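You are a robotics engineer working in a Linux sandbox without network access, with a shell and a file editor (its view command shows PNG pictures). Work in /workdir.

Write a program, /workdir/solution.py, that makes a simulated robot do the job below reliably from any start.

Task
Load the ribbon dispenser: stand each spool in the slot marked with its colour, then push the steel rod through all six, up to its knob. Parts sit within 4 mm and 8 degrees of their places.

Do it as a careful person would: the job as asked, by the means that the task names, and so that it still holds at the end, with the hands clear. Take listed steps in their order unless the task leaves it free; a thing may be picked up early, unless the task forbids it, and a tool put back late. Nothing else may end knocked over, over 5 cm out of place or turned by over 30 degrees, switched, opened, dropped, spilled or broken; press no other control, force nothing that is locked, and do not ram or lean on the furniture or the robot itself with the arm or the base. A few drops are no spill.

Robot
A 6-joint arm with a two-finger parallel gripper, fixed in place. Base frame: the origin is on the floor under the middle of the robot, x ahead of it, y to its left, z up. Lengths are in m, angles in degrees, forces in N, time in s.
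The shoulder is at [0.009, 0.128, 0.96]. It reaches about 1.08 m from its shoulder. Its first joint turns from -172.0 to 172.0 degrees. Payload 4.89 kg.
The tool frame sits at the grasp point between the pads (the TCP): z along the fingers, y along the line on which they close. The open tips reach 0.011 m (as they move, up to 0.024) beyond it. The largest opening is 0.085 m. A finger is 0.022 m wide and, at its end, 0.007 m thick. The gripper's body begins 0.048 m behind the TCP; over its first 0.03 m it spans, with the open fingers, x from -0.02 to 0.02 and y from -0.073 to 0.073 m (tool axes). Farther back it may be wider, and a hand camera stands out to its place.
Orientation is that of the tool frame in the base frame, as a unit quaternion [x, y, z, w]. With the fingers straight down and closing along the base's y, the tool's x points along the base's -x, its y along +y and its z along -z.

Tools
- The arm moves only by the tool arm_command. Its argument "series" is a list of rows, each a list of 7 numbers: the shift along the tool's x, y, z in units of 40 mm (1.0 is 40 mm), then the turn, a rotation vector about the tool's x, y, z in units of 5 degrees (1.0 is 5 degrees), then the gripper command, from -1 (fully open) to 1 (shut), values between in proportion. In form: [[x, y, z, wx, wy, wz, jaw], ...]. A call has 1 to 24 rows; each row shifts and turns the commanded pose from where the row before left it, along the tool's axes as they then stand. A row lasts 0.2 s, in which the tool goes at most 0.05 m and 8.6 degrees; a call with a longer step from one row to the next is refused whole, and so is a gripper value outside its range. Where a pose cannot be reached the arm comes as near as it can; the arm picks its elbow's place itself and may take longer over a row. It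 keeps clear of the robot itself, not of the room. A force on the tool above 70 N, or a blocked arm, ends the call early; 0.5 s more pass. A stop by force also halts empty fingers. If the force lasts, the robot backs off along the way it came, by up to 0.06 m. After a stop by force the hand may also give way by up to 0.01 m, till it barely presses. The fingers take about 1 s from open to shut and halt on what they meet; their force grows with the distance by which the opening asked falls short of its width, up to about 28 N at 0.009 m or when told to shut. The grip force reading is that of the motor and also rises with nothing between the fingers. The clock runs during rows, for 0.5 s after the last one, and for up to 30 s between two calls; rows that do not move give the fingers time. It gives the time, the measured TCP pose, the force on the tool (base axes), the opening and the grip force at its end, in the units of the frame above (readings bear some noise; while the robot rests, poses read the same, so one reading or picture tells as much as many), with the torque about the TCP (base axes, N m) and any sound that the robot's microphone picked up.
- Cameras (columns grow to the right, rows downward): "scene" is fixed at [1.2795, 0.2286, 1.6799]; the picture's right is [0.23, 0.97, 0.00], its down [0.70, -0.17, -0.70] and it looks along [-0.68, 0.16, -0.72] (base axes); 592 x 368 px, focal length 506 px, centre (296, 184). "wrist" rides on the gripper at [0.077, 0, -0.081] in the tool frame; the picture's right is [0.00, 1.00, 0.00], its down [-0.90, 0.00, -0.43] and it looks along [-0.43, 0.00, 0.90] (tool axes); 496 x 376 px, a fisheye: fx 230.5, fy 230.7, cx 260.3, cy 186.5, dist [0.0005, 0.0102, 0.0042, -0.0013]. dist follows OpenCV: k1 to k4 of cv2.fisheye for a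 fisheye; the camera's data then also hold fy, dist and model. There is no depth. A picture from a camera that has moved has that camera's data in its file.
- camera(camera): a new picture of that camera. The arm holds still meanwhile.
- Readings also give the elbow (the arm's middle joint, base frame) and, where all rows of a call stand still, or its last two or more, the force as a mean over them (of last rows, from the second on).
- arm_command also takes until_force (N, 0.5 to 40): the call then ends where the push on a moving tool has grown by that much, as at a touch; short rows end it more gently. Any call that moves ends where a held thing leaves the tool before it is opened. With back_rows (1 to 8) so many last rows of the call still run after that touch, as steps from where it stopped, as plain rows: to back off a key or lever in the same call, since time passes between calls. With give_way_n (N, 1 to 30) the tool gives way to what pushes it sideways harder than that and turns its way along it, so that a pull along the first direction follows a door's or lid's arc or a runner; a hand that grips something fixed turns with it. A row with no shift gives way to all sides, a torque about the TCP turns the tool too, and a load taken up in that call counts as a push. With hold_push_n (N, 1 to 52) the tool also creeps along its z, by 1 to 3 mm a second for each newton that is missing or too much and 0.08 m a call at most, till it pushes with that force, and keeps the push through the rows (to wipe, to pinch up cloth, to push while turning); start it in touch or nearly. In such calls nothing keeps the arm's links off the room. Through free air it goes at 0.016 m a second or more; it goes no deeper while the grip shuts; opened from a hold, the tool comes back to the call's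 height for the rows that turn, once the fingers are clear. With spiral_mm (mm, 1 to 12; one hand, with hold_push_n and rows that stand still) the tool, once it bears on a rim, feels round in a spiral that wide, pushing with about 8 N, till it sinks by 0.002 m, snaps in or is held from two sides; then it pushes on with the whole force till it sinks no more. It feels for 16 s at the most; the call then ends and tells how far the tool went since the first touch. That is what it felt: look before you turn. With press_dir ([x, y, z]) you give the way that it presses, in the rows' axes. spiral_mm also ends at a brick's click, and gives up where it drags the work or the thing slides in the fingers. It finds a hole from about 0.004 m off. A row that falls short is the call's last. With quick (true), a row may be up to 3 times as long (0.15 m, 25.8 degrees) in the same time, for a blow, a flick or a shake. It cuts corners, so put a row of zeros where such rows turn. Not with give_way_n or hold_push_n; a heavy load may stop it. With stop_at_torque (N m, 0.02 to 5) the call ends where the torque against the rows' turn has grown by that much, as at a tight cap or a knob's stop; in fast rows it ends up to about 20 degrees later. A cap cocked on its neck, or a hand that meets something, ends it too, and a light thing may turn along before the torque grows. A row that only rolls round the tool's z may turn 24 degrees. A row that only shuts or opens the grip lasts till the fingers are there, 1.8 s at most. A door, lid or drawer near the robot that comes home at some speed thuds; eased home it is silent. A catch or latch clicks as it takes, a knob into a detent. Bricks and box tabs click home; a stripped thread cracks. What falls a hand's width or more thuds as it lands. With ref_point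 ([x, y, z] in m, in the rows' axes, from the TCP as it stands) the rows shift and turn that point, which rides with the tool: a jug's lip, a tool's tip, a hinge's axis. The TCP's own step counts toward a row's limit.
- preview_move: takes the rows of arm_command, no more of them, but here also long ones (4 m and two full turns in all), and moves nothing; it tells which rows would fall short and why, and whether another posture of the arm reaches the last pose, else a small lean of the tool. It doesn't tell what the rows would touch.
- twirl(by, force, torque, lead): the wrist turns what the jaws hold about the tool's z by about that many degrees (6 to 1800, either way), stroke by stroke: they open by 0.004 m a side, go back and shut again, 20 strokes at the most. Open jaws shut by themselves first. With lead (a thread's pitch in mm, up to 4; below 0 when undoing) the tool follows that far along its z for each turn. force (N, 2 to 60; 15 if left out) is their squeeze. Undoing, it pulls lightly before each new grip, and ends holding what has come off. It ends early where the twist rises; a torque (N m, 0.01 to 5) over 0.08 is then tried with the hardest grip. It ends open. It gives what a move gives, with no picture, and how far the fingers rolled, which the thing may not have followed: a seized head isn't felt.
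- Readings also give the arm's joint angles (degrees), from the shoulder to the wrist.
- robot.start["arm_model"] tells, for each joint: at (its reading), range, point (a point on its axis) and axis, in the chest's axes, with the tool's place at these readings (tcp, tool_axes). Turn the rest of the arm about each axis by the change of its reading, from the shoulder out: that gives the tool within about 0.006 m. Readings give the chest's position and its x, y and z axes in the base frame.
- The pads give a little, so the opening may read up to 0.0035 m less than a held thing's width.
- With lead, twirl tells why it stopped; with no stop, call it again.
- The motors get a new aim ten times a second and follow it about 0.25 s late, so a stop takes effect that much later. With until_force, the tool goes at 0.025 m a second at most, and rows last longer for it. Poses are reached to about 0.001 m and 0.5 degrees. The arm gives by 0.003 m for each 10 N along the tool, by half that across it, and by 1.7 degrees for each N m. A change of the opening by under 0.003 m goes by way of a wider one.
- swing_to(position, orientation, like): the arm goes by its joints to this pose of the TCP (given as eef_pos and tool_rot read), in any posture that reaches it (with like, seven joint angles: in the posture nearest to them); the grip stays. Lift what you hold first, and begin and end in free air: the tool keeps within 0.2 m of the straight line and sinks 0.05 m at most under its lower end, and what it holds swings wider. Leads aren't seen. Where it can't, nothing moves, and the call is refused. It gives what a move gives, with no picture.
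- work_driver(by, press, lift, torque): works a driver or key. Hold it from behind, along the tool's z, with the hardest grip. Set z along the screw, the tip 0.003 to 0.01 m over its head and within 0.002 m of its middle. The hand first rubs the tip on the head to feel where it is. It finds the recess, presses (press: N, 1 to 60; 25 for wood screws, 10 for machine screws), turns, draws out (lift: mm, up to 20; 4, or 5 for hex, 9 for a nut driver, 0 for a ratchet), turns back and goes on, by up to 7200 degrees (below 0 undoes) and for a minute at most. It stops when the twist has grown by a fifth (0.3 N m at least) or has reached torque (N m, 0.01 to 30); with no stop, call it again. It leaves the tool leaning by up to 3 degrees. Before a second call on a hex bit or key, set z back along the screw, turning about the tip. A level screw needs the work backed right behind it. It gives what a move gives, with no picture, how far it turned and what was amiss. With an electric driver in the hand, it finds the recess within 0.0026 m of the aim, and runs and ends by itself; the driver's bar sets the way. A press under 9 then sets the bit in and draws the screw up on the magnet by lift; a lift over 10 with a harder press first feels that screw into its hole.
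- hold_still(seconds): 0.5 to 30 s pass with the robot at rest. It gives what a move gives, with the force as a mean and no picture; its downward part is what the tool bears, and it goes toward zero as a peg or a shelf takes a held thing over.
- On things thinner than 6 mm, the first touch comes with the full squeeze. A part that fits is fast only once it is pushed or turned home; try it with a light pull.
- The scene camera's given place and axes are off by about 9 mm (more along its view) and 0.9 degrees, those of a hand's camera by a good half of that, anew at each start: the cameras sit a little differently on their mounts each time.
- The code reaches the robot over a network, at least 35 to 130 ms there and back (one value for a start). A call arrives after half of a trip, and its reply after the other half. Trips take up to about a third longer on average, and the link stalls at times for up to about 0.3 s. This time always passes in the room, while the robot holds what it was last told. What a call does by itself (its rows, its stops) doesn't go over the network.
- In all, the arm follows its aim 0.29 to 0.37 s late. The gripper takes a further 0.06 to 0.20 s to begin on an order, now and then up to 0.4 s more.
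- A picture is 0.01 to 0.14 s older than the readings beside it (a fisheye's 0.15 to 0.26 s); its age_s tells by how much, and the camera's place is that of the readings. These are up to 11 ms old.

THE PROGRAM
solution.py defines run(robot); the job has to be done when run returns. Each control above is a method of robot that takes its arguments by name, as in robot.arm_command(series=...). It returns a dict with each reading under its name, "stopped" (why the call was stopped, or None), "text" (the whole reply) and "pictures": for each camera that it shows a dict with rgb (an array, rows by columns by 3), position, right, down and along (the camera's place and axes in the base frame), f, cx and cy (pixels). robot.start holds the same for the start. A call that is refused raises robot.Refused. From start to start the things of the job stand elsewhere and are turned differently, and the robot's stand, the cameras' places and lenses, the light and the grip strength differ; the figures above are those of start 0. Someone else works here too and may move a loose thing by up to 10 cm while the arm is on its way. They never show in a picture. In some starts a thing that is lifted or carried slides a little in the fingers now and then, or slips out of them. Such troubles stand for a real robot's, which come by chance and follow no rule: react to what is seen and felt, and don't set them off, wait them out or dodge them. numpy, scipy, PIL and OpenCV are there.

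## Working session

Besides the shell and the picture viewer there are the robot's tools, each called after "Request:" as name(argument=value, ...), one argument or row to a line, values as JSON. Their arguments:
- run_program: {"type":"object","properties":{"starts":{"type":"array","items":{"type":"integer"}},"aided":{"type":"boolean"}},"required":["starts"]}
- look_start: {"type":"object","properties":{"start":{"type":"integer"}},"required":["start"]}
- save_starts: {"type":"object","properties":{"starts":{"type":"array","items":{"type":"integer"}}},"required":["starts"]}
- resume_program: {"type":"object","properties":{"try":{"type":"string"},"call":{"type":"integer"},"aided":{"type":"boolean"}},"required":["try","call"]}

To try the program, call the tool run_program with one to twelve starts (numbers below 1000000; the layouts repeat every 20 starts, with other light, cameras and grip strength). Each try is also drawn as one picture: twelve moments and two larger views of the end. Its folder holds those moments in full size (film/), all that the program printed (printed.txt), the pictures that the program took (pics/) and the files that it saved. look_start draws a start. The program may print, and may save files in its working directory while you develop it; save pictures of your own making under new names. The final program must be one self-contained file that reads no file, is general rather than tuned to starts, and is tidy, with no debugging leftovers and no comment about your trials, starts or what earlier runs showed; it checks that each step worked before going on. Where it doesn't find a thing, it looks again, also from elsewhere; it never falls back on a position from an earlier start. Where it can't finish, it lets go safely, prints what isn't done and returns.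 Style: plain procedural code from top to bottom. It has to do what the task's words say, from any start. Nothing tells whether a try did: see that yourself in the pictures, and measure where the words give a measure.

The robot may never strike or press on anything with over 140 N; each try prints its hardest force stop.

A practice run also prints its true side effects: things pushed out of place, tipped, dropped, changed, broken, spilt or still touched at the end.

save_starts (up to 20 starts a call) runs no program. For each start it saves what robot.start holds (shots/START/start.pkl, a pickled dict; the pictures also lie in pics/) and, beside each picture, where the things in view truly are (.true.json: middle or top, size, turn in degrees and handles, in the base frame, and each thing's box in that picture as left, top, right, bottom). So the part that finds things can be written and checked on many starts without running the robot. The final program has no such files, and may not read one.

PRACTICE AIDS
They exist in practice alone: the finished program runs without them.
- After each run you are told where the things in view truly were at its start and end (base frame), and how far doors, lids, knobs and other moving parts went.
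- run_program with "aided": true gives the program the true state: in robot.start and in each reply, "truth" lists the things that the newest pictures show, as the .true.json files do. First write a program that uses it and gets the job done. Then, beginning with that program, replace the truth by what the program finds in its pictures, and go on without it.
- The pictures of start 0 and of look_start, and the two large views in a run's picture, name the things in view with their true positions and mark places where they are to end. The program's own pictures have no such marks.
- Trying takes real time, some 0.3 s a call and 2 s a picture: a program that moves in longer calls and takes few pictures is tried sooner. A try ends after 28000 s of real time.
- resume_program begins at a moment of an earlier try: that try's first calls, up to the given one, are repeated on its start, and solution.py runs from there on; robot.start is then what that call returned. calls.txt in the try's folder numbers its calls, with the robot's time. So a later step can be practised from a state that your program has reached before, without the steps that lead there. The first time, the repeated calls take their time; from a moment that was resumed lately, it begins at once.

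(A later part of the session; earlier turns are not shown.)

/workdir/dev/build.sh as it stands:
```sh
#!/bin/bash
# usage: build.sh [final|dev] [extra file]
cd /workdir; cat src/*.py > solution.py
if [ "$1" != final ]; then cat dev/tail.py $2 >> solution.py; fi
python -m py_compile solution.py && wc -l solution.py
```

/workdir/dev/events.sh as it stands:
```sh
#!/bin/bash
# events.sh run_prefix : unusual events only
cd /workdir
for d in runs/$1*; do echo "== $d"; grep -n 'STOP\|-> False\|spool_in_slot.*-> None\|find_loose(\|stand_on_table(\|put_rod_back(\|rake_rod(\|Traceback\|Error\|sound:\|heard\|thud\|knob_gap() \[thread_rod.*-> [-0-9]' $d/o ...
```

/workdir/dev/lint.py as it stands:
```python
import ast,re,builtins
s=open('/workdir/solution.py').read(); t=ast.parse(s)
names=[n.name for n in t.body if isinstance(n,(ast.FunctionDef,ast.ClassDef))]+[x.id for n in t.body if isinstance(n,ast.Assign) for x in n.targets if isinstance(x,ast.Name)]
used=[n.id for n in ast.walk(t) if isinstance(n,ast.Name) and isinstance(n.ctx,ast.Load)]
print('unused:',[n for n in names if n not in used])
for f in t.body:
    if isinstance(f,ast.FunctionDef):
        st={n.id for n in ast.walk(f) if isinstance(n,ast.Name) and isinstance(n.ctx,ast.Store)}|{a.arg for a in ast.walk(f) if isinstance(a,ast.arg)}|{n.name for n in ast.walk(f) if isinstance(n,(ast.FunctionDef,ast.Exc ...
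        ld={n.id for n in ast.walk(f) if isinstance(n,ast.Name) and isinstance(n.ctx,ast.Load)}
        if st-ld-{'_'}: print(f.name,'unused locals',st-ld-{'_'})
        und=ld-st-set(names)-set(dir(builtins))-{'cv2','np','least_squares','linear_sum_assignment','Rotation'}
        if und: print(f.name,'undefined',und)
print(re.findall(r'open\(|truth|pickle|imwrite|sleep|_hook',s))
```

Request:
run_program(
  starts=[713,733,723,763,724,764,715,735],
  aided=true,
)

```text
start 713: the program ran to its end; ended at 496 s after 190 calls; force stops 0; side effects: none; picture: runs/062_start713/film.png
truly, at the start (base frame, m): ribbon dispenser middle [0.402, 0.482, 0.733], turned 28.0 degrees; red spool middle [0.689, 0.449, 0.736], turned -91.0 degrees; gold spool middle [0.741, 0.448, 0.736], turned -91.0 degrees; green spool middle [0.611, 0.45, 0.736], turned -91.0 degrees; pink spool middle [0.715, 0.449, 0.736], turned -91.0 degrees; blue spool middle [0.637, 0.449, 0.736], turned -91.0 degrees; white spool middle [0.663, 0.449, 0.736], turned -91.0 degrees; steel rod middle [0.384, 0.359, 0.725], turned -98.0 degrees
truly, at the end (base frame, m): ribbon dispenser middle [0.464, 0.46, 0.733], turned 17.0 degrees; red spool middle [0.401, 0.441, 0.746], turned -73.0 degrees; gold spool middle [0.427, 0.448, 0.746], turned -73.0 degrees; green spool middle [0.451, 0.456, 0.746], turned -73.0 degrees; pink spool middle [0.476, 0.464, 0.746], turned -73.0 degrees; blue spool middle [0.502, 0.471, 0.746], turned 107.0 degrees; white spool middle [0.527, 0.48, 0.746], turned -73.0 degrees; steel rod middle [0.477, 0.464, 0.745], turned -72.0 degrees; kitchen scale tare button middle [0.64, 0.594, 0.724], slid to -0.0 (shut 0.0, open 0.002); spool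 holder middle [0.677, 0.448, 0.714], turned 0.0 degrees; tally counter count key middle [0.394, 0.642, 0.755], slid to -0.0 (shut 0.0, open 0.005); kitchen scale middle [0.585, 0.68, 0.714], turned 0.0 degrees; tally counter middle [0.38, 0.63, 0.728], turned 180.0 degrees; tally counter clear key middle [0.36, 0.642, 0.755], slid to -0.0 (shut 0.0, open 0.005); rod rest middle [0.383, 0.358, 0.716], turned -8.0 degrees; gold elastic cord middle [0.774, 0.652, 0.71]
truly, parts that move: tally counter count key slides from 0 (shut) to 5 (open) mm: -0 at the start, -0 to -0 on the way, -0 at the end; kitchen scale tare button slides from 0 (shut) to 2 (open) mm: -0 at the start, -0 to -0 on the way, -0 at the end; tally counter clear key slides from 0 (shut) to 5 (open) mm: -0 at the start, -0 to -0 on the way, -0 at the end
fixture [0.4 0.5 0.7] 28.05591190191654 (array([0.5, 0.5, 0.7]), np.float64(27.007251156362443), array([ 0.1, -0.1, -0. ]))
Done: six spools stand in their slots and the rod is in up to its knob.

start 733: the program ran to its end; ended at 444 s after 175 calls; force stops 0; side effects: none; picture: runs/062_start733/film.png
truly, at the start (base frame, m): ribbon dispenser middle [0.402, 0.482, 0.733], turned 28.0 degrees; red spool middle [0.689, 0.449, 0.736], turned -91.0 degrees; gold spool middle [0.741, 0.448, 0.736], turned -91.0 degrees; green spool middle [0.611, 0.45, 0.736], turned -91.0 degrees; pink spool middle [0.715, 0.449, 0.736], turned -91.0 degrees; blue spool middle [0.637, 0.449, 0.736], turned -91.0 degrees; white spool middle [0.663, 0.449, 0.736], turned -91.0 degrees; steel rod middle [0.384, 0.359, 0.725], turned -98.0 degrees
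truly, at the end (base frame, m): ribbon dispenser middle [0.46, 0.483, 0.733], turned 14.0 degrees; red spool middle [0.397, 0.467, 0.746], turned -76.0 degrees; gold spool middle [0.421, 0.474, 0.746], turned -76.0 degrees; green spool middle [0.446, 0.48, 0.746], turned -76.0 degrees; pink spool middle [0.472, 0.487, 0.746], turned -75.0 degrees; blue spool middle [0.497, 0.493, 0.746], turned -76.0 degrees; white spool middle [0.522, 0.499, 0.746], turned -76.0 degrees; steel rod middle [0.472, 0.486, 0.745], turned -74.0 degrees; kitchen scale tare button middle [0.64, 0.594, 0.724], slid to -0.0 (shut 0.0, open 0.002); spool holder middle [0.676, 0.45, 0.714], turned -1.0 degrees; tally counter count key middle [0.394, 0.642, 0.755], slid to -0.0 (shut 0.0, open 0.005); kitchen scale middle [0.585, 0.68, 0.714], turned 0.0 degrees; tally counter middle [0.38, 0.63, 0.728], turned 180.0 degrees; tally counter clear key middle [0.36, 0.642, 0.755], slid to -0.0 (shut 0.0, open 0.005); rod rest middle [0.383, 0.358, 0.716], turned -8.0 degrees; gold elastic cord middle [0.774, 0.652, 0.71]
truly, parts that move: tally counter count key slides from 0 (shut) to 5 (open) mm: -0 at the start, -0 to -0 on the way, -0 at the end; kitchen scale tare button slides from 0 (shut) to 2 (open) mm: -0 at the start, -0 to -0 on the way, -0 at the end; tally counter clear key slides from 0 (shut) to 5 (open) mm: -0 at the start, -0 to -0 on the way, -0 at the end
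fixture [0.4 0.5 0.7] 28.067057342088052 (array([0.5, 0.5, 0.7]), np.float64(18.437174999567084), array([ 0.2, -0.1, -0. ]))
Done: six spools stand in their slots and the rod is in up to its knob.

start 723: the program ran to its end; ended at 451 s after 178 calls; force stops 0; side effects: none; picture: runs/062_start723/film.png
truly, at the start (base frame, m): ribbon dispenser middle [0.546, 0.608, 0.733], turned 7.0 degrees; red spool middle [0.686, 0.499, 0.736], turned -90.0 degrees; gold spool middle [0.738, 0.499, 0.736], turned -90.0 degrees; green spool middle [0.608, 0.499, 0.736], turned -90.0 degrees; pink spool middle [0.712, 0.499, 0.736], turned -90.0 degrees; blue spool middle [0.634, 0.499, 0.736], turned -90.0 degrees; white spool middle [0.66, 0.499, 0.736], turned -90.0 degrees; steel rod middle [0.442, 0.495, 0.725], turned -83.0 degrees; rod rest middle [0.441, 0.494, 0.716], turned 7.0 degrees; spool holder middle [0.673, 0.498, 0.714], turned 0.0 degrees
truly, at the end (base frame, m): ribbon dispenser middle [0.549, 0.596, 0.733], turned -9.0 degrees; red spool middle [0.486, 0.606, 0.746], turned -99.0 degrees; gold spool middle [0.511, 0.602, 0.746], turned -99.0 degrees; green spool middle [0.536, 0.598, 0.746], turned -99.0 degrees; pink spool middle [0.562, 0.594, 0.746], turned -99.0 degrees; blue spool middle [0.588, 0.59, 0.746], turned -99.0 degrees; white spool middle [0.614, 0.585, 0.746], turned 82.0 degrees; steel rod middle [0.562, 0.594, 0.745], turned -96.0 degrees; kitchen scale tare button middle [0.69, 0.694, 0.724], slid to -0.0 (shut 0.0, open 0.002); spool holder middle [0.673, 0.499, 0.714], turned 0.0 degrees; kitchen scale middle [0.635, 0.78, 0.714], turned 0.0 degrees; tally counter count key middle [0.444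, 0.742, 0.755], slid to -0.0 (shut 0.0, open 0.005); rod rest middle [0.441, 0.494, 0.716], turned 7.0 degrees; gold elastic cord middle [0.824, 0.752, 0.71]; tally counter middle [0.43, 0.73, 0.728], turned 180.0 degrees; tally counter clear key middle [0.41, 0.742, 0.755], slid to -0.0 (shut 0.0, open 0.005)
truly, parts that move: tally counter count key slides from 0 (shut) to 5 (open) mm: -0 at the start, -0 to -0 on the way, -0 at the end; tally counter clear key slides from 0 (shut) to 5 (open) mm: -0 at the start, -0 to -0 on the way, -0 at the end; kitchen scale tare button slides from 0 (shut) to 2 (open) mm: -0 at the start, -0 to -0 on the way, -0 at the end
fixture [0.5 0.6 0.7] 7.006486676094448 (array([0.6, 0.6, 0.7]), np.float64(19.868341877302036), array([ 0.2, -0.1, -0. ]))
Done: six spools stand in their slots and the rod is in up to its knob.

start 763: the program ran to its end; ended at 414 s after 174 calls; force stops 0; side effects: none; picture: runs/062_start763/film.png
truly, at the start (base frame, m): ribbon dispenser middle [0.546, 0.608, 0.733], turned 7.0 degrees; red spool middle [0.686, 0.499, 0.736], turned -90.0 degrees; gold spool middle [0.738, 0.499, 0.736], turned -90.0 degrees; green spool middle [0.608, 0.499, 0.736], turned -90.0 degrees; pink spool middle [0.712, 0.499, 0.736], turned -90.0 degrees; blue spool middle [0.634, 0.499, 0.736], turned -90.0 degrees; white spool middle [0.66, 0.499, 0.736], turned -90.0 degrees; steel rod middle [0.442, 0.495, 0.725], turned -83.0 degrees
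truly, at the end (base frame, m): ribbon dispenser middle [0.521, 0.6, 0.733], turned -4.0 degrees; red spool middle [0.457, 0.605, 0.746], turned -94.0 degrees; gold spool middle [0.482, 0.602, 0.746], turned 86.0 degrees; green spool middle [0.508, 0.601, 0.746], turned -94.0 degrees; pink spool middle [0.534, 0.6, 0.746], turned -94.0 degrees; blue spool middle [0.56, 0.598, 0.746], turned -94.0 degrees; white spool middle [0.586, 0.596, 0.746], turned -94.0 degrees; steel rod middle [0.534, 0.599, 0.745], turned -92.0 degrees; kitchen scale tare button middle [0.69, 0.694, 0.724], slid to -0.0 (shut 0.0, open 0.002); spool holder middle [0.673, 0.499, 0.714], turned 1.0 degrees; kitchen scale middle [0.635, 0.78, 0.714], turned 0.0 degrees; tally counter middle [0.43, 0.73, 0.728], turned 180.0 degrees; tally counter clear key middle [0.41, 0.742, 0.755], slid to -0.0 (shut 0.0, open 0.005); rod rest middle [0.441, 0.494, 0.716], turned 7.0 degrees; tied ribbon middle [0.828, 0.8, 0.713], its own corners [[0.82, 0.781, 0.716], [0.833, 0.793, 0.712], [0.872, 0.865, 0.709], [0.82, 0.781, 0.713]], 100% lying open; small dish middle [0.43, 0.86, 0.718], turned 180.0 degrees
truly, parts that move: tally counter count key slides from 0 (shut) to 5 (open) mm: -0 at the start, -0 to -0 on the way, -0 at the end; kitchen scale tare button slides from 0 (shut) to 2 (open) mm: -0 at the start, -0 to -0 on the way, -0 at the end; tally counter clear key slides from 0 (shut) to 5 (open) mm: -0 at the start, -0 to -0 on the way, -0 at the end
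fixture [0.5 0.6 0.7] 7.121212512890832 (array([0.6, 0.6, 0.7]), np.float64(20.876737470624875), array([ 0.2, -0.1, -0. ]))
Done: six spools stand in their slots and the rod is in up to its knob.

start 724: the program ran to its end; ended at 459 s after 179 calls; force stops 0; side effects: none; picture: runs/062_start724/film.png
truly, at the start (base frame, m): ribbon dispenser middle [0.537, 0.525, 0.733], turned 2.0 degrees; red spool middle [0.713, 0.42, 0.736], turned -100.0 degrees; gold spool middle [0.765, 0.411, 0.736], turned -100.0 degrees; green spool middle [0.637, 0.434, 0.736], turned -100.0 degrees; pink spool middle [0.739, 0.415, 0.736], turned -100.0 degrees; blue spool middle [0.662, 0.429, 0.736], turned -100.0 degrees; white spool middle [0.688, 0.425, 0.736], turned -100.0 degrees; steel rod middle [0.45, 0.417, 0.725], turned -103.0 degrees; rod rest middle [0.449, 0.417, 0.716], turned -13.0 degrees
truly, at the end (base frame, m): ribbon dispenser middle [0.571, 0.538, 0.733], turned -4.0 degrees; red spool middle [0.505, 0.544, 0.746], turned -94.0 degrees; gold spool middle [0.532, 0.541, 0.746], turned -94.0 degrees; green spool middle [0.558, 0.538, 0.746], turned 86.0 degrees; pink spool middle [0.584, 0.538, 0.746], turned -94.0 degrees; blue spool middle [0.609, 0.535, 0.746], turned -94.0 degrees; white spool middle [0.636, 0.534, 0.746], turned -94.0 degrees; steel rod middle [0.584, 0.537, 0.745], turned -91.0 degrees; kitchen scale tare button middle [0.69, 0.644, 0.724], slid to -0.0 (shut 0.0, open 0.002); spool holder middle [0.701, 0.422, 0.714], turned -10.0 degrees; kitchen scale middle [0.635, 0.73, 0.714], turned 0.0 degrees; gold elastic cord middle [0.824, 0.702, 0.71]; tally counter count key middle [0.444, 0.692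, 0.755], slid to -0.0 (shut 0.0, open 0.005); ribbon bow middle [0.827, 0.734, 0.713], turned 175.0 degrees; rod rest middle [0.449, 0.417, 0.716], turned -13.0 degrees; tally counter middle [0.43, 0.68, 0.728], turned 180.0 degrees
truly, parts that move: tally counter count key slides from 0 (shut) to 5 (open) mm: -0 at the start, -0 to -0 on the way, -0 at the end; kitchen scale tare button slides from 0 (shut) to 2 (open) mm: -0 at the start, -0 to -0 on the way, -0 at the end; tally counter clear key slides from 0 (shut) to 5 (open) mm: -0 at the start, -0 to -0 on the way, -0 at the end
fixture [0.5 0.5 0.7] 1.8419579403942765 (array([0.6, 0.5, 0.7]), np.float64(19.731524396008364), array([ 0.2, -0.1, -0. ]))
Done: six spools stand in their slots and the rod is in up to its knob.

start 764: the program ran to its end; ended at 463 s after 184 calls; force stops 0; side effects: none; picture: runs/062_start764/film.png
truly, at the start (base frame, m): ribbon dispenser middle [0.537, 0.525, 0.733], turned 2.0 degrees; red spool middle [0.713, 0.42, 0.736], turned -100.0 degrees; gold spool middle [0.765, 0.411, 0.736], turned -100.0 degrees; green spool middle [0.637, 0.434, 0.736], turned -100.0 degrees; pink spool middle [0.739, 0.415, 0.736], turned -100.0 degrees; blue spool middle [0.662, 0.429, 0.736], turned -100.0 degrees; white spool middle [0.688, 0.425, 0.736], turned -100.0 degrees; steel rod middle [0.45, 0.417, 0.725], turned -103.0 degrees; rod rest middle [0.449, 0.417, 0.716], turned -13.0 degrees
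truly, at the end (base frame, m): ribbon dispenser middle [0.503, 0.537, 0.733], turned 13.0 degrees; red spool middle [0.44, 0.524, 0.746], turned -77.0 degrees; gold spool middle [0.464, 0.529, 0.746], turned -77.0 degrees; green spool middle [0.491, 0.534, 0.746], turned -77.0 degrees; pink spool middle [0.515, 0.54, 0.746], turned -77.0 degrees; blue spool middle [0.54, 0.546, 0.746], turned -77.0 degrees; white spool middle [0.565, 0.551, 0.746], turned 103.0 degrees; steel rod middle [0.516, 0.54, 0.745], turned -74.0 degrees; kitchen scale tare button middle [0.69, 0.644, 0.724], slid to -0.0 (shut 0.0, open 0.002); tally counter count key middle [0.444, 0.692, 0.755], slid to -0.0 (shut 0.0, open 0.005); kitchen scale middle [0.635, 0.73, 0.714], turned 0.0 degrees; tally counter middle [0.43, 0.68, 0.728], turned 180.0 degrees; spool holder middle [0.701, 0.423, 0.714], turned -9.0 degrees; rod rest middle [0.449, 0.417, 0.716], turned -13.0 degrees; gold elastic cord middle [0.824, 0.702, 0.71]; ribbon bow middle [0.827, 0.734, 0.713], turned 175.0 degrees
truly, parts that move: tally counter count key slides from 0 (shut) to 5 (open) mm: -0 at the start, -0 to -0 on the way, -0 at the end; kitchen scale tare button slides from 0 (shut) to 2 (open) mm: -0 at the start, -0 to -0 on the way, -0 at the end; tally counter clear key slides from 0 (shut) to 5 (open) mm: -0 at the start, -0 to -0 on the way, -0 at the end
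fixture [0.5 0.5 0.7] 1.9813382619119397 (array([0.5, 0.5, 0.7]), np.float64(17.58901479194369), array([ 0.1, -0.1, -0. ]))
Done: six spools stand in their slots and the rod is in up to its knob.

start 715: the program ran to its end; ended at 461 s after 179 calls; force stops 0; side effects: none; picture: runs/062_start715/film.png
truly, at the start (base frame, m): ribbon dispenser middle [0.337, 0.536, 0.733], turned 6.0 degrees; red spool middle [0.574, 0.426, 0.736], turned -90.0 degrees; gold spool middle [0.626, 0.425, 0.736], turned -90.0 degrees; green spool middle [0.496, 0.426, 0.736], turned -90.0 degrees; pink spool middle [0.6, 0.425, 0.736], turned -90.0 degrees; blue spool middle [0.522, 0.426, 0.736], turned -90.0 degrees; white spool middle [0.548, 0.426, 0.736], turned -90.0 degrees; steel rod middle [0.324, 0.396, 0.725], turned -87.0 degrees; spool holder middle [0.561, 0.425, 0.714], turned 0.0 degrees; rod rest middle [0.324, 0.395, 0.716], turned 3.0 degrees
truly, at the end (base frame, m): ribbon dispenser middle [0.423, 0.522, 0.733], turned 16.0 degrees; red spool middle [0.359, 0.505, 0.746], turned -74.0 degrees; gold spool middle [0.385, 0.512, 0.746], turned -74.0 degrees; green spool middle [0.409, 0.519, 0.746], turned -75.0 degrees; pink spool middle [0.434, 0.527, 0.746], turned -74.0 degrees; blue spool middle [0.459, 0.534, 0.746], turned -74.0 degrees; white spool middle [0.485, 0.541, 0.746], turned -74.0 degrees; steel rod middle [0.436, 0.526, 0.745], turned -74.0 degrees; kitchen scale tare button middle [0.59, 0.644, 0.724], slid to -0.0 (shut 0.0, open 0.002); spool holder middle [0.561, 0.426, 0.714], turned 0.0 degrees; kitchen scale middle [0.535, 0.73, 0.714], turned 0.0 degrees; tally counter count key middle [0.344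, 0.692, 0.755], slid to -0.0 (shut 0.0, open 0.005); tally counter middle [0.33, 0.68, 0.728], turned 180.0 degrees; tally counter clear key middle [0.31, 0.692, 0.755], slid to -0.0 (shut 0.0, open 0.005); rod rest middle [0.323, 0.395, 0.716], turned 3.0 degrees; gold elastic cord middle [0.724, 0.702, 0.71]
truly, parts that move: tally counter count key slides from 0 (shut) to 5 (open) mm: -0 at the start, -0 to -0 on the way, -0 at the end; kitchen scale tare button slides from 0 (shut) to 2 (open) mm: -0 at the start, -0 to -0 on the way, -0 at the end; tally counter clear key slides from 0 (shut) to 5 (open) mm: -0 at the start, -0 to -0 on the way, -0 at the end
fixture [0.3 0.5 0.7] 6.360907094082156 (array([0.4, 0.5, 0.7]), np.float64(20.98464663358259), array([ 0.2, -0.1, -0. ]))
Done: six spools stand in their slots and the rod is in up to its knob.

start 735: the program ran to its end; ended at 441 s after 179 calls; force stops 0; side effects: none; picture: runs/062_start735/film.png
truly, at the start (base frame, m): ribbon dispenser middle [0.337, 0.536, 0.733], turned 7.0 degrees; red spool middle [0.574, 0.426, 0.736], turned -90.0 degrees; gold spool middle [0.626, 0.425, 0.736], turned -90.0 degrees; green spool middle [0.496, 0.426, 0.736], turned -90.0 degrees; pink spool middle [0.6, 0.426, 0.736], turned -90.0 degrees; blue spool middle [0.522, 0.426, 0.736], turned -90.0 degrees; white spool middle [0.548, 0.426, 0.736], turned -90.0 degrees; steel rod middle [0.324, 0.396, 0.725], turned -87.0 degrees; rod rest middle [0.323, 0.395, 0.716], turned 3.0 degrees; tally counter clear key middle [0.31, 0.692, 0.755], slid to -0.0 (shut 0.0, open 0.005); tally counter count key middle [0.344, 0.692, 0.755], slid to -0.0 (shut 0.0, open 0.005);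 tally counter middle [0.33, 0.68, 0.728], turned 180.0 degrees
truly, at the end (base frame, m): ribbon dispenser middle [0.417, 0.52, 0.733], turned 14.0 degrees; red spool middle [0.353, 0.505, 0.746], turned -76.0 degrees; gold spool middle [0.379, 0.512, 0.746], turned -76.0 degrees; green spool middle [0.405, 0.516, 0.746], turned 104.0 degrees; pink spool middle [0.429, 0.524, 0.746], turned -76.0 degrees; blue spool middle [0.454, 0.53, 0.746], turned -76.0 degrees; white spool middle [0.48, 0.537, 0.746], turned -76.0 degrees; steel rod middle [0.43, 0.524, 0.745], turned -75.0 degrees; kitchen scale tare button middle [0.59, 0.644, 0.724], slid to -0.0 (shut 0.0, open 0.002); spool holder middle [0.561, 0.426, 0.714], turned 0.0 degrees; kitchen scale middle [0.535, 0.73, 0.714], turned 0.0 degrees; tally counter count key middle [0.344, 0.692, 0.755], slid to -0.0 (shut 0.0, open 0.005); tally counter middle [0.33, 0.68, 0.728], turned 180.0 degrees; tally counter clear key middle [0.31, 0.692, 0.755], slid to -0.0 (shut 0.0, open 0.005); rod rest middle [0.323, 0.395, 0.716], turned 3.0 degrees; gold elastic cord middle [0.724, 0.702, 0.71]
truly, parts that move: tally counter clear key slides from 0 (shut) to 5 (open) mm: -0 at the start, -0 to -0 on the way, -0 at the end; tally counter count key slides from 0 (shut) to 5 (open) mm: -0 at the start, -0 to -0 on the way, -0 at the end; kitchen scale tare button slides from 0 (shut) to 2 (open) mm: -0 at the start, -0 to -0 on the way, -0 at the end
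fixture [0.3 0.5 0.7] 6.387300039469399 (array([0.4, 0.5, 0.7]), np.float64(24.069050517837983), array([ 0.1, -0.1, -0. ]))
Done: six spools stand in their slots and the rod is in up to its knob.
```

```bash
cd /workdir && dev/events.sh 062 40 | grep -v 'feel_tip<\|try_hole<\|push_rod<\|inspect_stand<thread_rod'; for d in runs/062*; do echo $d $(grep -c '  slide_dispenser(' $d/out.txt); done; cat dev/drops.py | head -20; dev/build.sh dev dev/drops.py
```

```text
== runs/062_start713
203:t233.5 rise<grasp_spool n12 [637.5 450.1 815.9] err[-0.2 -0.3 -4.1] F[-0.8, 0.3, -0.5] gap0.1 STOP row 10: the held thing left the tool; the comma
204: grasp_spool() [load_spool<do_job] -> False 0.1s 
223: find_loose(blue) [load_spool<do_job] -> (<[636.9 448.5 736.5] -0.4 -0.1>, ({}, {}, {})) 12.3s 
386: knob_gap() [thread_rod<thread_rod<do_job] -> 0.002 0.0s 
408: knob_gap() [thread_rod<thread_rod<do_job] -> -0.000 0.0s 
== runs/062_start715
362: knob_gap() [thread_rod<thread_rod<do_job] -> 0.002 0.0s 
383: knob_gap() [thread_rod<thread_rod<do_job] -> 0.001 0.0s 
== runs/062_start723
354: knob_gap() [thread_rod<thread_rod<do_job] -> 0.013 0.0s 
375: knob_gap() [thread_rod<thread_rod<do_job] -> -0.000 0.0s 
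== runs/062_start724
355: knob_gap() [thread_rod<thread_rod<do_job] -> 0.014 0.0s 
377: knob_gap() [thread_rod<thread_rod<do_job] -> -0.001 0.0s 
== runs/062_start733
67:t78.0 seat_spool<load_spool n11 [456.8 510.7 769. ] err[-0.3 -0.2 10.1] F[0.8, 0.7, 0.5] gap53.7 STOP row 8
70:t83.4 seat_spool<load_spool n11 [455.5 509.5 769. ] err[ 0.6 -0.2 10.1] F[0.4, 0.6, 1.6] gap53.7 STOP row 8
362: knob_gap() [thread_rod<thread_rod<do_job] -> -0.000 0.0s 
== runs/062_start735
359: knob_gap() [thread_rod<thread_rod<do_job] -> 0.002 0.0s 
380: knob_gap() [thread_rod<thread_rod<do_job] -> -0.000 0.0s 
== runs/062_start763
346: knob_gap() [thread_rod<thread_rod<do_job] -> 0.013 0.0s 
367: knob_gap() [thread_rod<thread_rod<do_job] -> -0.001 0.0s 
== runs/062_start764
96:t110.8 seat_spool<load_spool n11 [467.8 522.4 769.5] err[-2.6 -0.8 14.8] F[0.7, 0.2, 1.7] gap53.3 STOP row 6
99:t116.1 seat_spool<load_spool n11 [468.5 522.5 768.9] err[ 0.6 -0.6 14.2] F[2.7, 0.3, 0.3] gap53.3 STOP row 7
362: knob_gap() [thread_rod<thread_rod<do_job] -> 0.016 0.0s 
383: knob_gap() [thread_rod<thread_rod<do_job] -> 0.000 0.0s 
runs/062_start713 1
runs/062_start715 1
runs/062_start723 1
runs/062_start724 1
runs/062_start733 1
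runs/062_start735 1
runs/062_start763 1
runs/062_start764 1

_D={}
def _hook(robot,c,k,P):
    if 'rng' not in _D:
        _D['rng']=np.random.default_rng(int(robot.start['pictures']['scene']['rgb'].sum())%100000);_D['n']={'s':0,'r':0}
    rng=_D['rng']
    kind='s' if holds_spool() else 'r' if holds_rod() else None
    S=k['series']
    if not kind or len(k)>1 or len(S)<6: return None
    if 'rise' in c or _D['n'][kind]>=(2 if kind=='s' else 1) or (_D['n'][kind] and rng.random()>0.3): return None
    _D['n'][kind]+=1
    i=int(rng.integers(2,len(S)-2));jaw=1-2*(state['reading']['finger_gap']+0.007)/0.085
    P('FAKE DROP STOP',kind,c,i,len(S))
    robot.arm_command(series=S[:i]+[r[:6]+[jaw] for r in S[i:i+2]])
    r=robot.arm_command(series=[[0]*6+[1]])
    r=dict(r);r['stopped']='stopped in row 1: the held thing left the tool';return r
1538 solution.py
```

Request:
run_program(
  starts=[771,772,774,779,781,790],
  aided=true,
)

```text
start 771: the program ran to its end; ended at 509 s after 175 calls; force stops 0; side effects: none; picture: runs/063_start771/film.png
truly, at the start (base frame, m): ribbon dispenser middle [0.319, 0.72, 0.733], turned 7.0 degrees; red spool middle [0.589, 0.603, 0.736], turned -115.0 degrees; gold spool middle [0.636, 0.582, 0.736], turned -115.0 degrees; green spool middle [0.518, 0.636, 0.736], turned -115.0 degrees; pink spool middle [0.613, 0.593, 0.736], turned -115.0 degrees; blue spool middle [0.542, 0.625, 0.736], turned -115.0 degrees; white spool middle [0.565, 0.614, 0.736], turned -115.0 degrees; steel rod middle [0.334, 0.617, 0.725], turned -73.0 degrees
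truly, at the end (base frame, m): ribbon dispenser middle [0.319, 0.72, 0.733], turned 7.0 degrees; red spool middle [0.254, 0.712, 0.746], turned -83.0 degrees; gold spool middle [0.279, 0.715, 0.746], turned -83.0 degrees; green spool middle [0.305, 0.719, 0.746], turned -83.0 degrees; pink spool middle [0.332, 0.721, 0.746], turned -83.0 degrees; blue spool middle [0.357, 0.726, 0.746], turned -82.0 degrees; white spool middle [0.383, 0.728, 0.746], turned -83.0 degrees; steel rod middle [0.332, 0.722, 0.745], turned -83.0 degrees; tally counter count key middle [0.344, 0.842, 0.755], slid to -0.0 (shut 0.0, open 0.005); tally counter clear key middle [0.31, 0.842, 0.755], slid to -0.0 (shut 0.0, open 0.005); tally counter middle [0.33, 0.83, 0.728], turned 180.0 degrees; rod rest middle [0.334, 0.608, 0.716], turned 9.0 degrees; kitchen scale tare button middle [0.59, 0.794, 0.724], slid to -0.0 (shut 0.0, open 0.002); kitchen scale middle [0.535, 0.88, 0.714], turned 0.0 degrees; spool holder middle [0.577, 0.609, 0.714], turned -24.0 degrees; small dish middle [0.33, 0.96, 0.718], turned 180.0 degrees
truly, parts that move: kitchen scale tare button slides from 0 (shut) to 2 (open) mm: -0 at the start, -0 to -0 on the way, -0 at the end; tally counter clear key slides from 0 (shut) to 5 (open) mm: -0 at the start, -0 to -0 on the way, -0 at the end; tally counter count key slides from 0 (shut) to 5 (open) mm: -0 at the start, -0 to -0 on the way, -0 at the end
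Done: six spools stand in their slots and the rod is in up to its knob.

start 772: the program ran to its end; ended at 572 s after 182 calls; force stops 0; side effects: none; picture: runs/063_start772/film.png
truly, at the start (base frame, m): ribbon dispenser middle [0.383, 0.547, 0.733], turned -5.0 degrees; red spool middle [0.646, 0.49, 0.736], turned -90.0 degrees; gold spool middle [0.698, 0.49, 0.736], turned -90.0 degrees; green spool middle [0.568, 0.49, 0.736], turned -90.0 degrees; pink spool middle [0.672, 0.49, 0.736], turned -90.0 degrees; blue spool middle [0.594, 0.49, 0.736], turned -90.0 degrees; white spool middle [0.62, 0.49, 0.736], turned -90.0 degrees; steel rod middle [0.428, 0.456, 0.725], turned -87.0 degrees; rod rest middle [0.427, 0.455, 0.716], turned 3.0 degrees; spool holder middle [0.633, 0.489, 0.714], turned 0.0 degrees
truly, at the end (base frame, m): ribbon dispenser middle [0.381, 0.547, 0.733], turned -5.0 degrees; red spool middle [0.316, 0.553, 0.746], turned -95.0 degrees; gold spool middle [0.341, 0.551, 0.746], turned -95.0 degrees; green spool middle [0.367, 0.549, 0.746], turned -95.0 degrees; pink spool middle [0.393, 0.547, 0.746], turned -95.0 degrees; blue spool middle [0.419, 0.545, 0.746], turned -95.0 degrees; white spool middle [0.444, 0.541, 0.746], turned 85.0 degrees; steel rod middle [0.394, 0.546, 0.745], turned -94.0 degrees; rod rest middle [0.427, 0.455, 0.716], turned 2.0 degrees; tally counter count key middle [0.394, 0.742, 0.755], slid to -0.0 (shut 0.0, open 0.005); spool holder middle [0.636, 0.489, 0.714], turned -1.0 degrees; tally counter clear key middle [0.36, 0.742, 0.755], slid to -0.0 (shut 0.0, open 0.005); tally counter middle [0.38, 0.73, 0.728], turned 180.0 degrees; kitchen scale tare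 button middle [0.64, 0.694, 0.724], slid to -0.0 (shut 0.0, open 0.002); kitchen scale middle [0.585, 0.78, 0.714], turned 0.0 degrees; small dish middle [0.38, 0.86, 0.718], turned 180.0 degrees
truly, parts that move: kitchen scale tare button slides from 0 (shut) to 2 (open) mm: -0 at the start, -0 to -0 on the way, -0 at the end; tally counter count key slides from 0 (shut) to 5 (open) mm: -0 at the start, -0 to -0 on the way, -0 at the end; tally counter clear key slides from 0 (shut) to 5 (open) mm: -0 at the start, -0 to -0 on the way, -0 at the end
Done: six spools stand in their slots and the rod is in up to its knob.

start 774: the program ran to its end; ended at 682 s after 206 calls; force stops 0; side effects: none; picture: runs/063_start774/film.png
truly, at the start (base frame, m): ribbon dispenser middle [0.301, 0.452, 0.733], turned -8.0 degrees; red spool middle [0.526, 0.431, 0.736], turned -119.0 degrees; gold spool middle [0.572, 0.406, 0.736], turned -119.0 degrees; green spool middle [0.458, 0.468, 0.736], turned -119.0 degrees; pink spool middle [0.549, 0.418, 0.736], turned -119.0 degrees; blue spool middle [0.48, 0.456, 0.736], turned -119.0 degrees; white spool middle [0.503, 0.443, 0.736], turned -119.0 degrees; steel rod middle [0.271, 0.355, 0.725], turned -99.0 degrees
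truly, at the end (base frame, m): ribbon dispenser middle [0.299, 0.452, 0.733], turned -8.0 degrees; red spool middle [0.235, 0.461, 0.746], turned -98.0 degrees; gold spool middle [0.26, 0.457, 0.746], turned 82.0 degrees; green spool middle [0.286, 0.453, 0.746], turned 82.0 degrees; pink spool middle [0.312, 0.451, 0.746], turned -97.0 degrees; blue spool middle [0.339, 0.448, 0.746], turned -97.0 degrees; white spool middle [0.363, 0.444, 0.746], turned -98.0 degrees; steel rod middle [0.314, 0.45, 0.744], turned 84.0 degrees; spool holder middle [0.515, 0.438, 0.714], turned -28.0 degrees; rod rest middle [0.27, 0.355, 0.716], turned -9.0 degrees; tally counter count key middle [0.294, 0.642, 0.755], slid to -0.0 (shut 0.0, open 0.005); kitchen scale tare button middle [0.54, 0.594, 0.724], slid to -0.0 (shut 0.0, open 0.002); tally counter clear key middle [0.26, 0.642, 0.755], slid to -0.0 (shut 0.0, open 0.005); tally counter middle [0.28, 0.63, 0.728], turned 180.0 degrees; kitchen scale middle [0.485, 0.68, 0.714], turned 0.0 degrees; small dish middle [0.28, 0.76, 0.718], turned 180.0 degrees
truly, parts that move: tally counter count key slides from 0 (shut) to 5 (open) mm: -0 at the start, -0 to -0 on the way, -0 at the end; tally counter clear key slides from 0 (shut) to 5 (open) mm: -0 at the start, -0 to -0 on the way, -0 at the end; kitchen scale tare button slides from 0 (shut) to 2 (open) mm: -0 at the start, -0 to -0 on the way, -0 at the end
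Done: six spools stand in their slots and the rod is in up to its knob.

start 779: the program ran to its end; ended at 597 s after 192 calls; force stops 0; side effects: none; picture: runs/063_start779/film.png
truly, at the start (base frame, m): ribbon dispenser middle [0.397, 0.584, 0.733], turned 179.0 degrees; red spool middle [0.636, 0.571, 0.736], turned -68.0 degrees; gold spool middle [0.684, 0.591, 0.736], turned -68.0 degrees; green spool middle [0.563, 0.542, 0.736], turned -68.0 degrees; pink spool middle [0.66, 0.581, 0.736], turned -68.0 degrees; blue spool middle [0.588, 0.552, 0.736], turned -68.0 degrees; white spool middle [0.612, 0.562, 0.736], turned -68.0 degrees; steel rod middle [0.397, 0.476, 0.725], turned -92.0 degrees; rod rest middle [0.396, 0.475, 0.716], turned -2.0 degrees; tally counter clear key middle [0.31, 0.742, 0.755], slid to -0.0 (shut 0.0, open 0.005); tally counter count key middle [0.344, 0.742, 0.755], slid to -0.0 (shut 0.0, open 0.005); tally counter middle [0.33, 0.73, 0.728], turned 180.0 degrees
truly, at the end (base frame, m): ribbon dispenser middle [0.398, 0.584, 0.733], turned 179.0 degrees; red spool middle [0.462, 0.583, 0.746], turned -91.0 degrees; gold spool middle [0.436, 0.583, 0.746], turned -91.0 degrees; green spool middle [0.411, 0.584, 0.746], turned -91.0 degrees; pink spool middle [0.385, 0.584, 0.746], turned -91.0 degrees; blue spool middle [0.359, 0.585, 0.746], turned -90.0 degrees; white spool middle [0.333, 0.585, 0.746], turned -91.0 degrees; steel rod middle [0.385, 0.584, 0.745], turned -91.0 degrees; tally counter clear key middle [0.31, 0.742, 0.755], slid to -0.0 (shut 0.0, open 0.005); tally counter count key middle [0.344, 0.742, 0.755], slid to -0.0 (shut 0.0, open 0.005); tally counter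 middle [0.33, 0.73, 0.728], turned 180.0 degrees; rod rest middle [0.336, 0.484, 0.716], turned 17.0 degrees; small dish middle [0.33, 0.86, 0.718], turned 180.0 degrees; kitchen scale middle [0.535, 0.78, 0.714], turned 0.0 degrees; kitchen scale tare button middle [0.59, 0.694, 0.724], slid to -0.0 (shut 0.0, open 0.002); spool holder middle [0.623, 0.567, 0.714], turned 22.0 degrees
truly, parts that move: tally counter clear key slides from 0 (shut) to 5 (open) mm: -0 at the start, -0 to -0 on the way, -0 at the end; tally counter count key slides from 0 (shut) to 5 (open) mm: -0 at the start, -0 to -0 on the way, -0 at the end; kitchen scale tare button slides from 0 (shut) to 2 (open) mm: -0 at the start, -0 to -0 on the way, -0 at the end
Done: six spools stand in their slots and the rod is in up to its knob.

start 781: the program ran to its end; ended at 575 s after 190 calls; force stops 0; side effects: none; picture: runs/063_start781/film.png
truly, at the start (base frame, m): ribbon dispenser middle [0.289, 0.565, 0.733], turned -175.0 degrees; red spool middle [0.512, 0.567, 0.736], turned -77.0 degrees; gold spool middle [0.563, 0.579, 0.736], turned -77.0 degrees; green spool middle [0.436, 0.55, 0.736], turned -77.0 degrees; pink spool middle [0.538, 0.573, 0.736], turned -77.0 degrees; blue spool middle [0.462, 0.556, 0.736], turned -77.0 degrees; white spool middle [0.487, 0.562, 0.736], turned -77.0 degrees; steel rod middle [0.292, 0.458, 0.725], turned -94.0 degrees; rod rest middle [0.291, 0.458, 0.716], turned -4.0 degrees; tally counter clear key middle [0.26, 0.742, 0.755], slid to -0.0 (shut 0.0, open 0.005); tally counter count key middle [0.294, 0.742, 0.755], slid to -0.0 (shut 0.0, open 0.005); tally counter middle [0.28, 0.73, 0.728],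 turned 180.0 degrees
truly, at the end (base frame, m): ribbon dispenser middle [0.29, 0.565, 0.733], turned -175.0 degrees; red spool middle [0.355, 0.571, 0.746], turned -85.0 degrees; gold spool middle [0.328, 0.569, 0.746], turned -85.0 degrees; green spool middle [0.303, 0.567, 0.746], turned -85.0 degrees; pink spool middle [0.276, 0.565, 0.746], turned -86.0 degrees; blue spool middle [0.251, 0.563, 0.746], turned -85.0 degrees; white spool middle [0.224, 0.56, 0.746], turned 94.0 degrees; steel rod middle [0.276, 0.564, 0.745], turned 95.0 degrees; tally counter clear key middle [0.26, 0.742, 0.755], slid to -0.0 (shut 0.0, open 0.005); tally counter count key middle [0.294, 0.742, 0.755], slid to -0.0 (shut 0.0, open 0.005); rod rest middle [0.291, 0.457, 0.716], turned -4.0 degrees; tally counter middle [0.28, 0.73, 0.728], turned 180.0 degrees; small dish middle [0.28, 0.86, 0.718], turned 180.0 degrees; spool holder middle [0.5, 0.564, 0.714], turned 12.0 degrees; kitchen scale middle [0.485, 0.78, 0.714], turned 0.0 degrees; kitchen scale tare button middle [0.54, 0.694, 0.724], slid to -0.0 (shut 0.0, open 0.002)
truly, parts that move: tally counter clear key slides from 0 (shut) to 5 (open) mm: -0 at the start, -0 to -0 on the way, -0 at the end; tally counter count key slides from 0 (shut) to 5 (open) mm: -0 at the start, -0 to -0 on the way, -0 at the end; kitchen scale tare button slides from 0 (shut) to 2 (open) mm: -0 at the start, -0 to -0 on the way, -0 at the end
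Done: six spools stand in their slots and the rod is in up to its knob.

start 790: the program ran to its end; ended at 632 s after 214 calls; force stops 0; side effects: none; picture: runs/063_start790/film.png
truly, at the start (base frame, m): ribbon dispenser middle [0.219, 0.538, 0.733], turned 35.0 degrees; red spool middle [0.487, 0.534, 0.736], turned -116.0 degrees; gold spool middle [0.534, 0.511, 0.736], turned -116.0 degrees; green spool middle [0.417, 0.568, 0.736], turned -116.0 degrees; pink spool middle [0.511, 0.522, 0.736], turned -116.0 degrees; blue spool middle [0.441, 0.557, 0.736], turned -116.0 degrees; white spool middle [0.464, 0.545, 0.736], turned -116.0 degrees; steel rod middle [0.243, 0.395, 0.725], turned -91.0 degrees; rod rest middle [0.242, 0.394, 0.716], turned -1.0 degrees; spool holder middle [0.475, 0.539, 0.714], turned -26.0 degrees
truly, at the end (base frame, m): ribbon dispenser middle [0.211, 0.511, 0.733], turned 16.0 degrees; red spool middle [0.148, 0.494, 0.746], turned -74.0 degrees; gold spool middle [0.174, 0.501, 0.746], turned -74.0 degrees; green spool middle [0.199, 0.508, 0.746], turned -74.0 degrees; pink spool middle [0.224, 0.515, 0.746], turned -74.0 degrees; blue spool middle [0.248, 0.522, 0.746], turned -74.0 degrees; white spool middle [0.273, 0.529, 0.746], turned 106.0 degrees; steel rod middle [0.223, 0.515, 0.745], turned 106.0 degrees; tally counter count key middle [0.244, 0.692, 0.755], slid to -0.0 (shut 0.0, open 0.005); tally counter clear key middle [0.21, 0.692, 0.755], slid to -0.0 (shut 0.0, open 0.005); tally counter middle [0.23, 0.68, 0.728], turned 180.0 degrees; rod rest middle [0.242, 0.394, 0.716], turned -1.0 degrees; spool holder middle [0.476, 0.54, 0.714], turned -26.0 degrees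; kitchen scale tare button middle [0.49, 0.644, 0.724], slid to -0.0 (shut 0.0, open 0.002); kitchen scale middle [0.435, 0.73, 0.714], turned 0.0 degrees; small dish middle [0.23, 0.81, 0.718], turned 180.0 degrees
truly, parts that move: kitchen scale tare button slides from 0 (shut) to 2 (open) mm: -0 at the start, -0 to -0 on the way, -0 at the end; tally counter count key slides from 0 (shut) to 5 (open) mm: -0 at the start, -0 to -0 on the way, -0 at the end; tally counter clear key slides from 0 (shut) to 5 (open) mm: -0 at the start, -0 to -0 on the way, -0 at the end
Done: six spools stand in their slots and the rod is in up to its knob.
```

```bash
cd /workdir && cat dev/build.sh && dev/build.sh final && python dev/lint.py; cp solution.py dev/final_v5.py; wc solution.py; awk 'length>120' solution.py | head
```

```text
#!/bin/bash
# usage: build.sh [final|dev] [extra file]
cd /workdir; cat src/*.py > solution.py
if [ "$1" != final ]; then cat dev/tail.py $2 >> solution.py; fi
python -m py_compile solution.py && wc -l solution.py
1466 solution.py
unused: ['run']
clutter undefined {'KDTree'}
[]
 1466  8543 69372 solution.py
```

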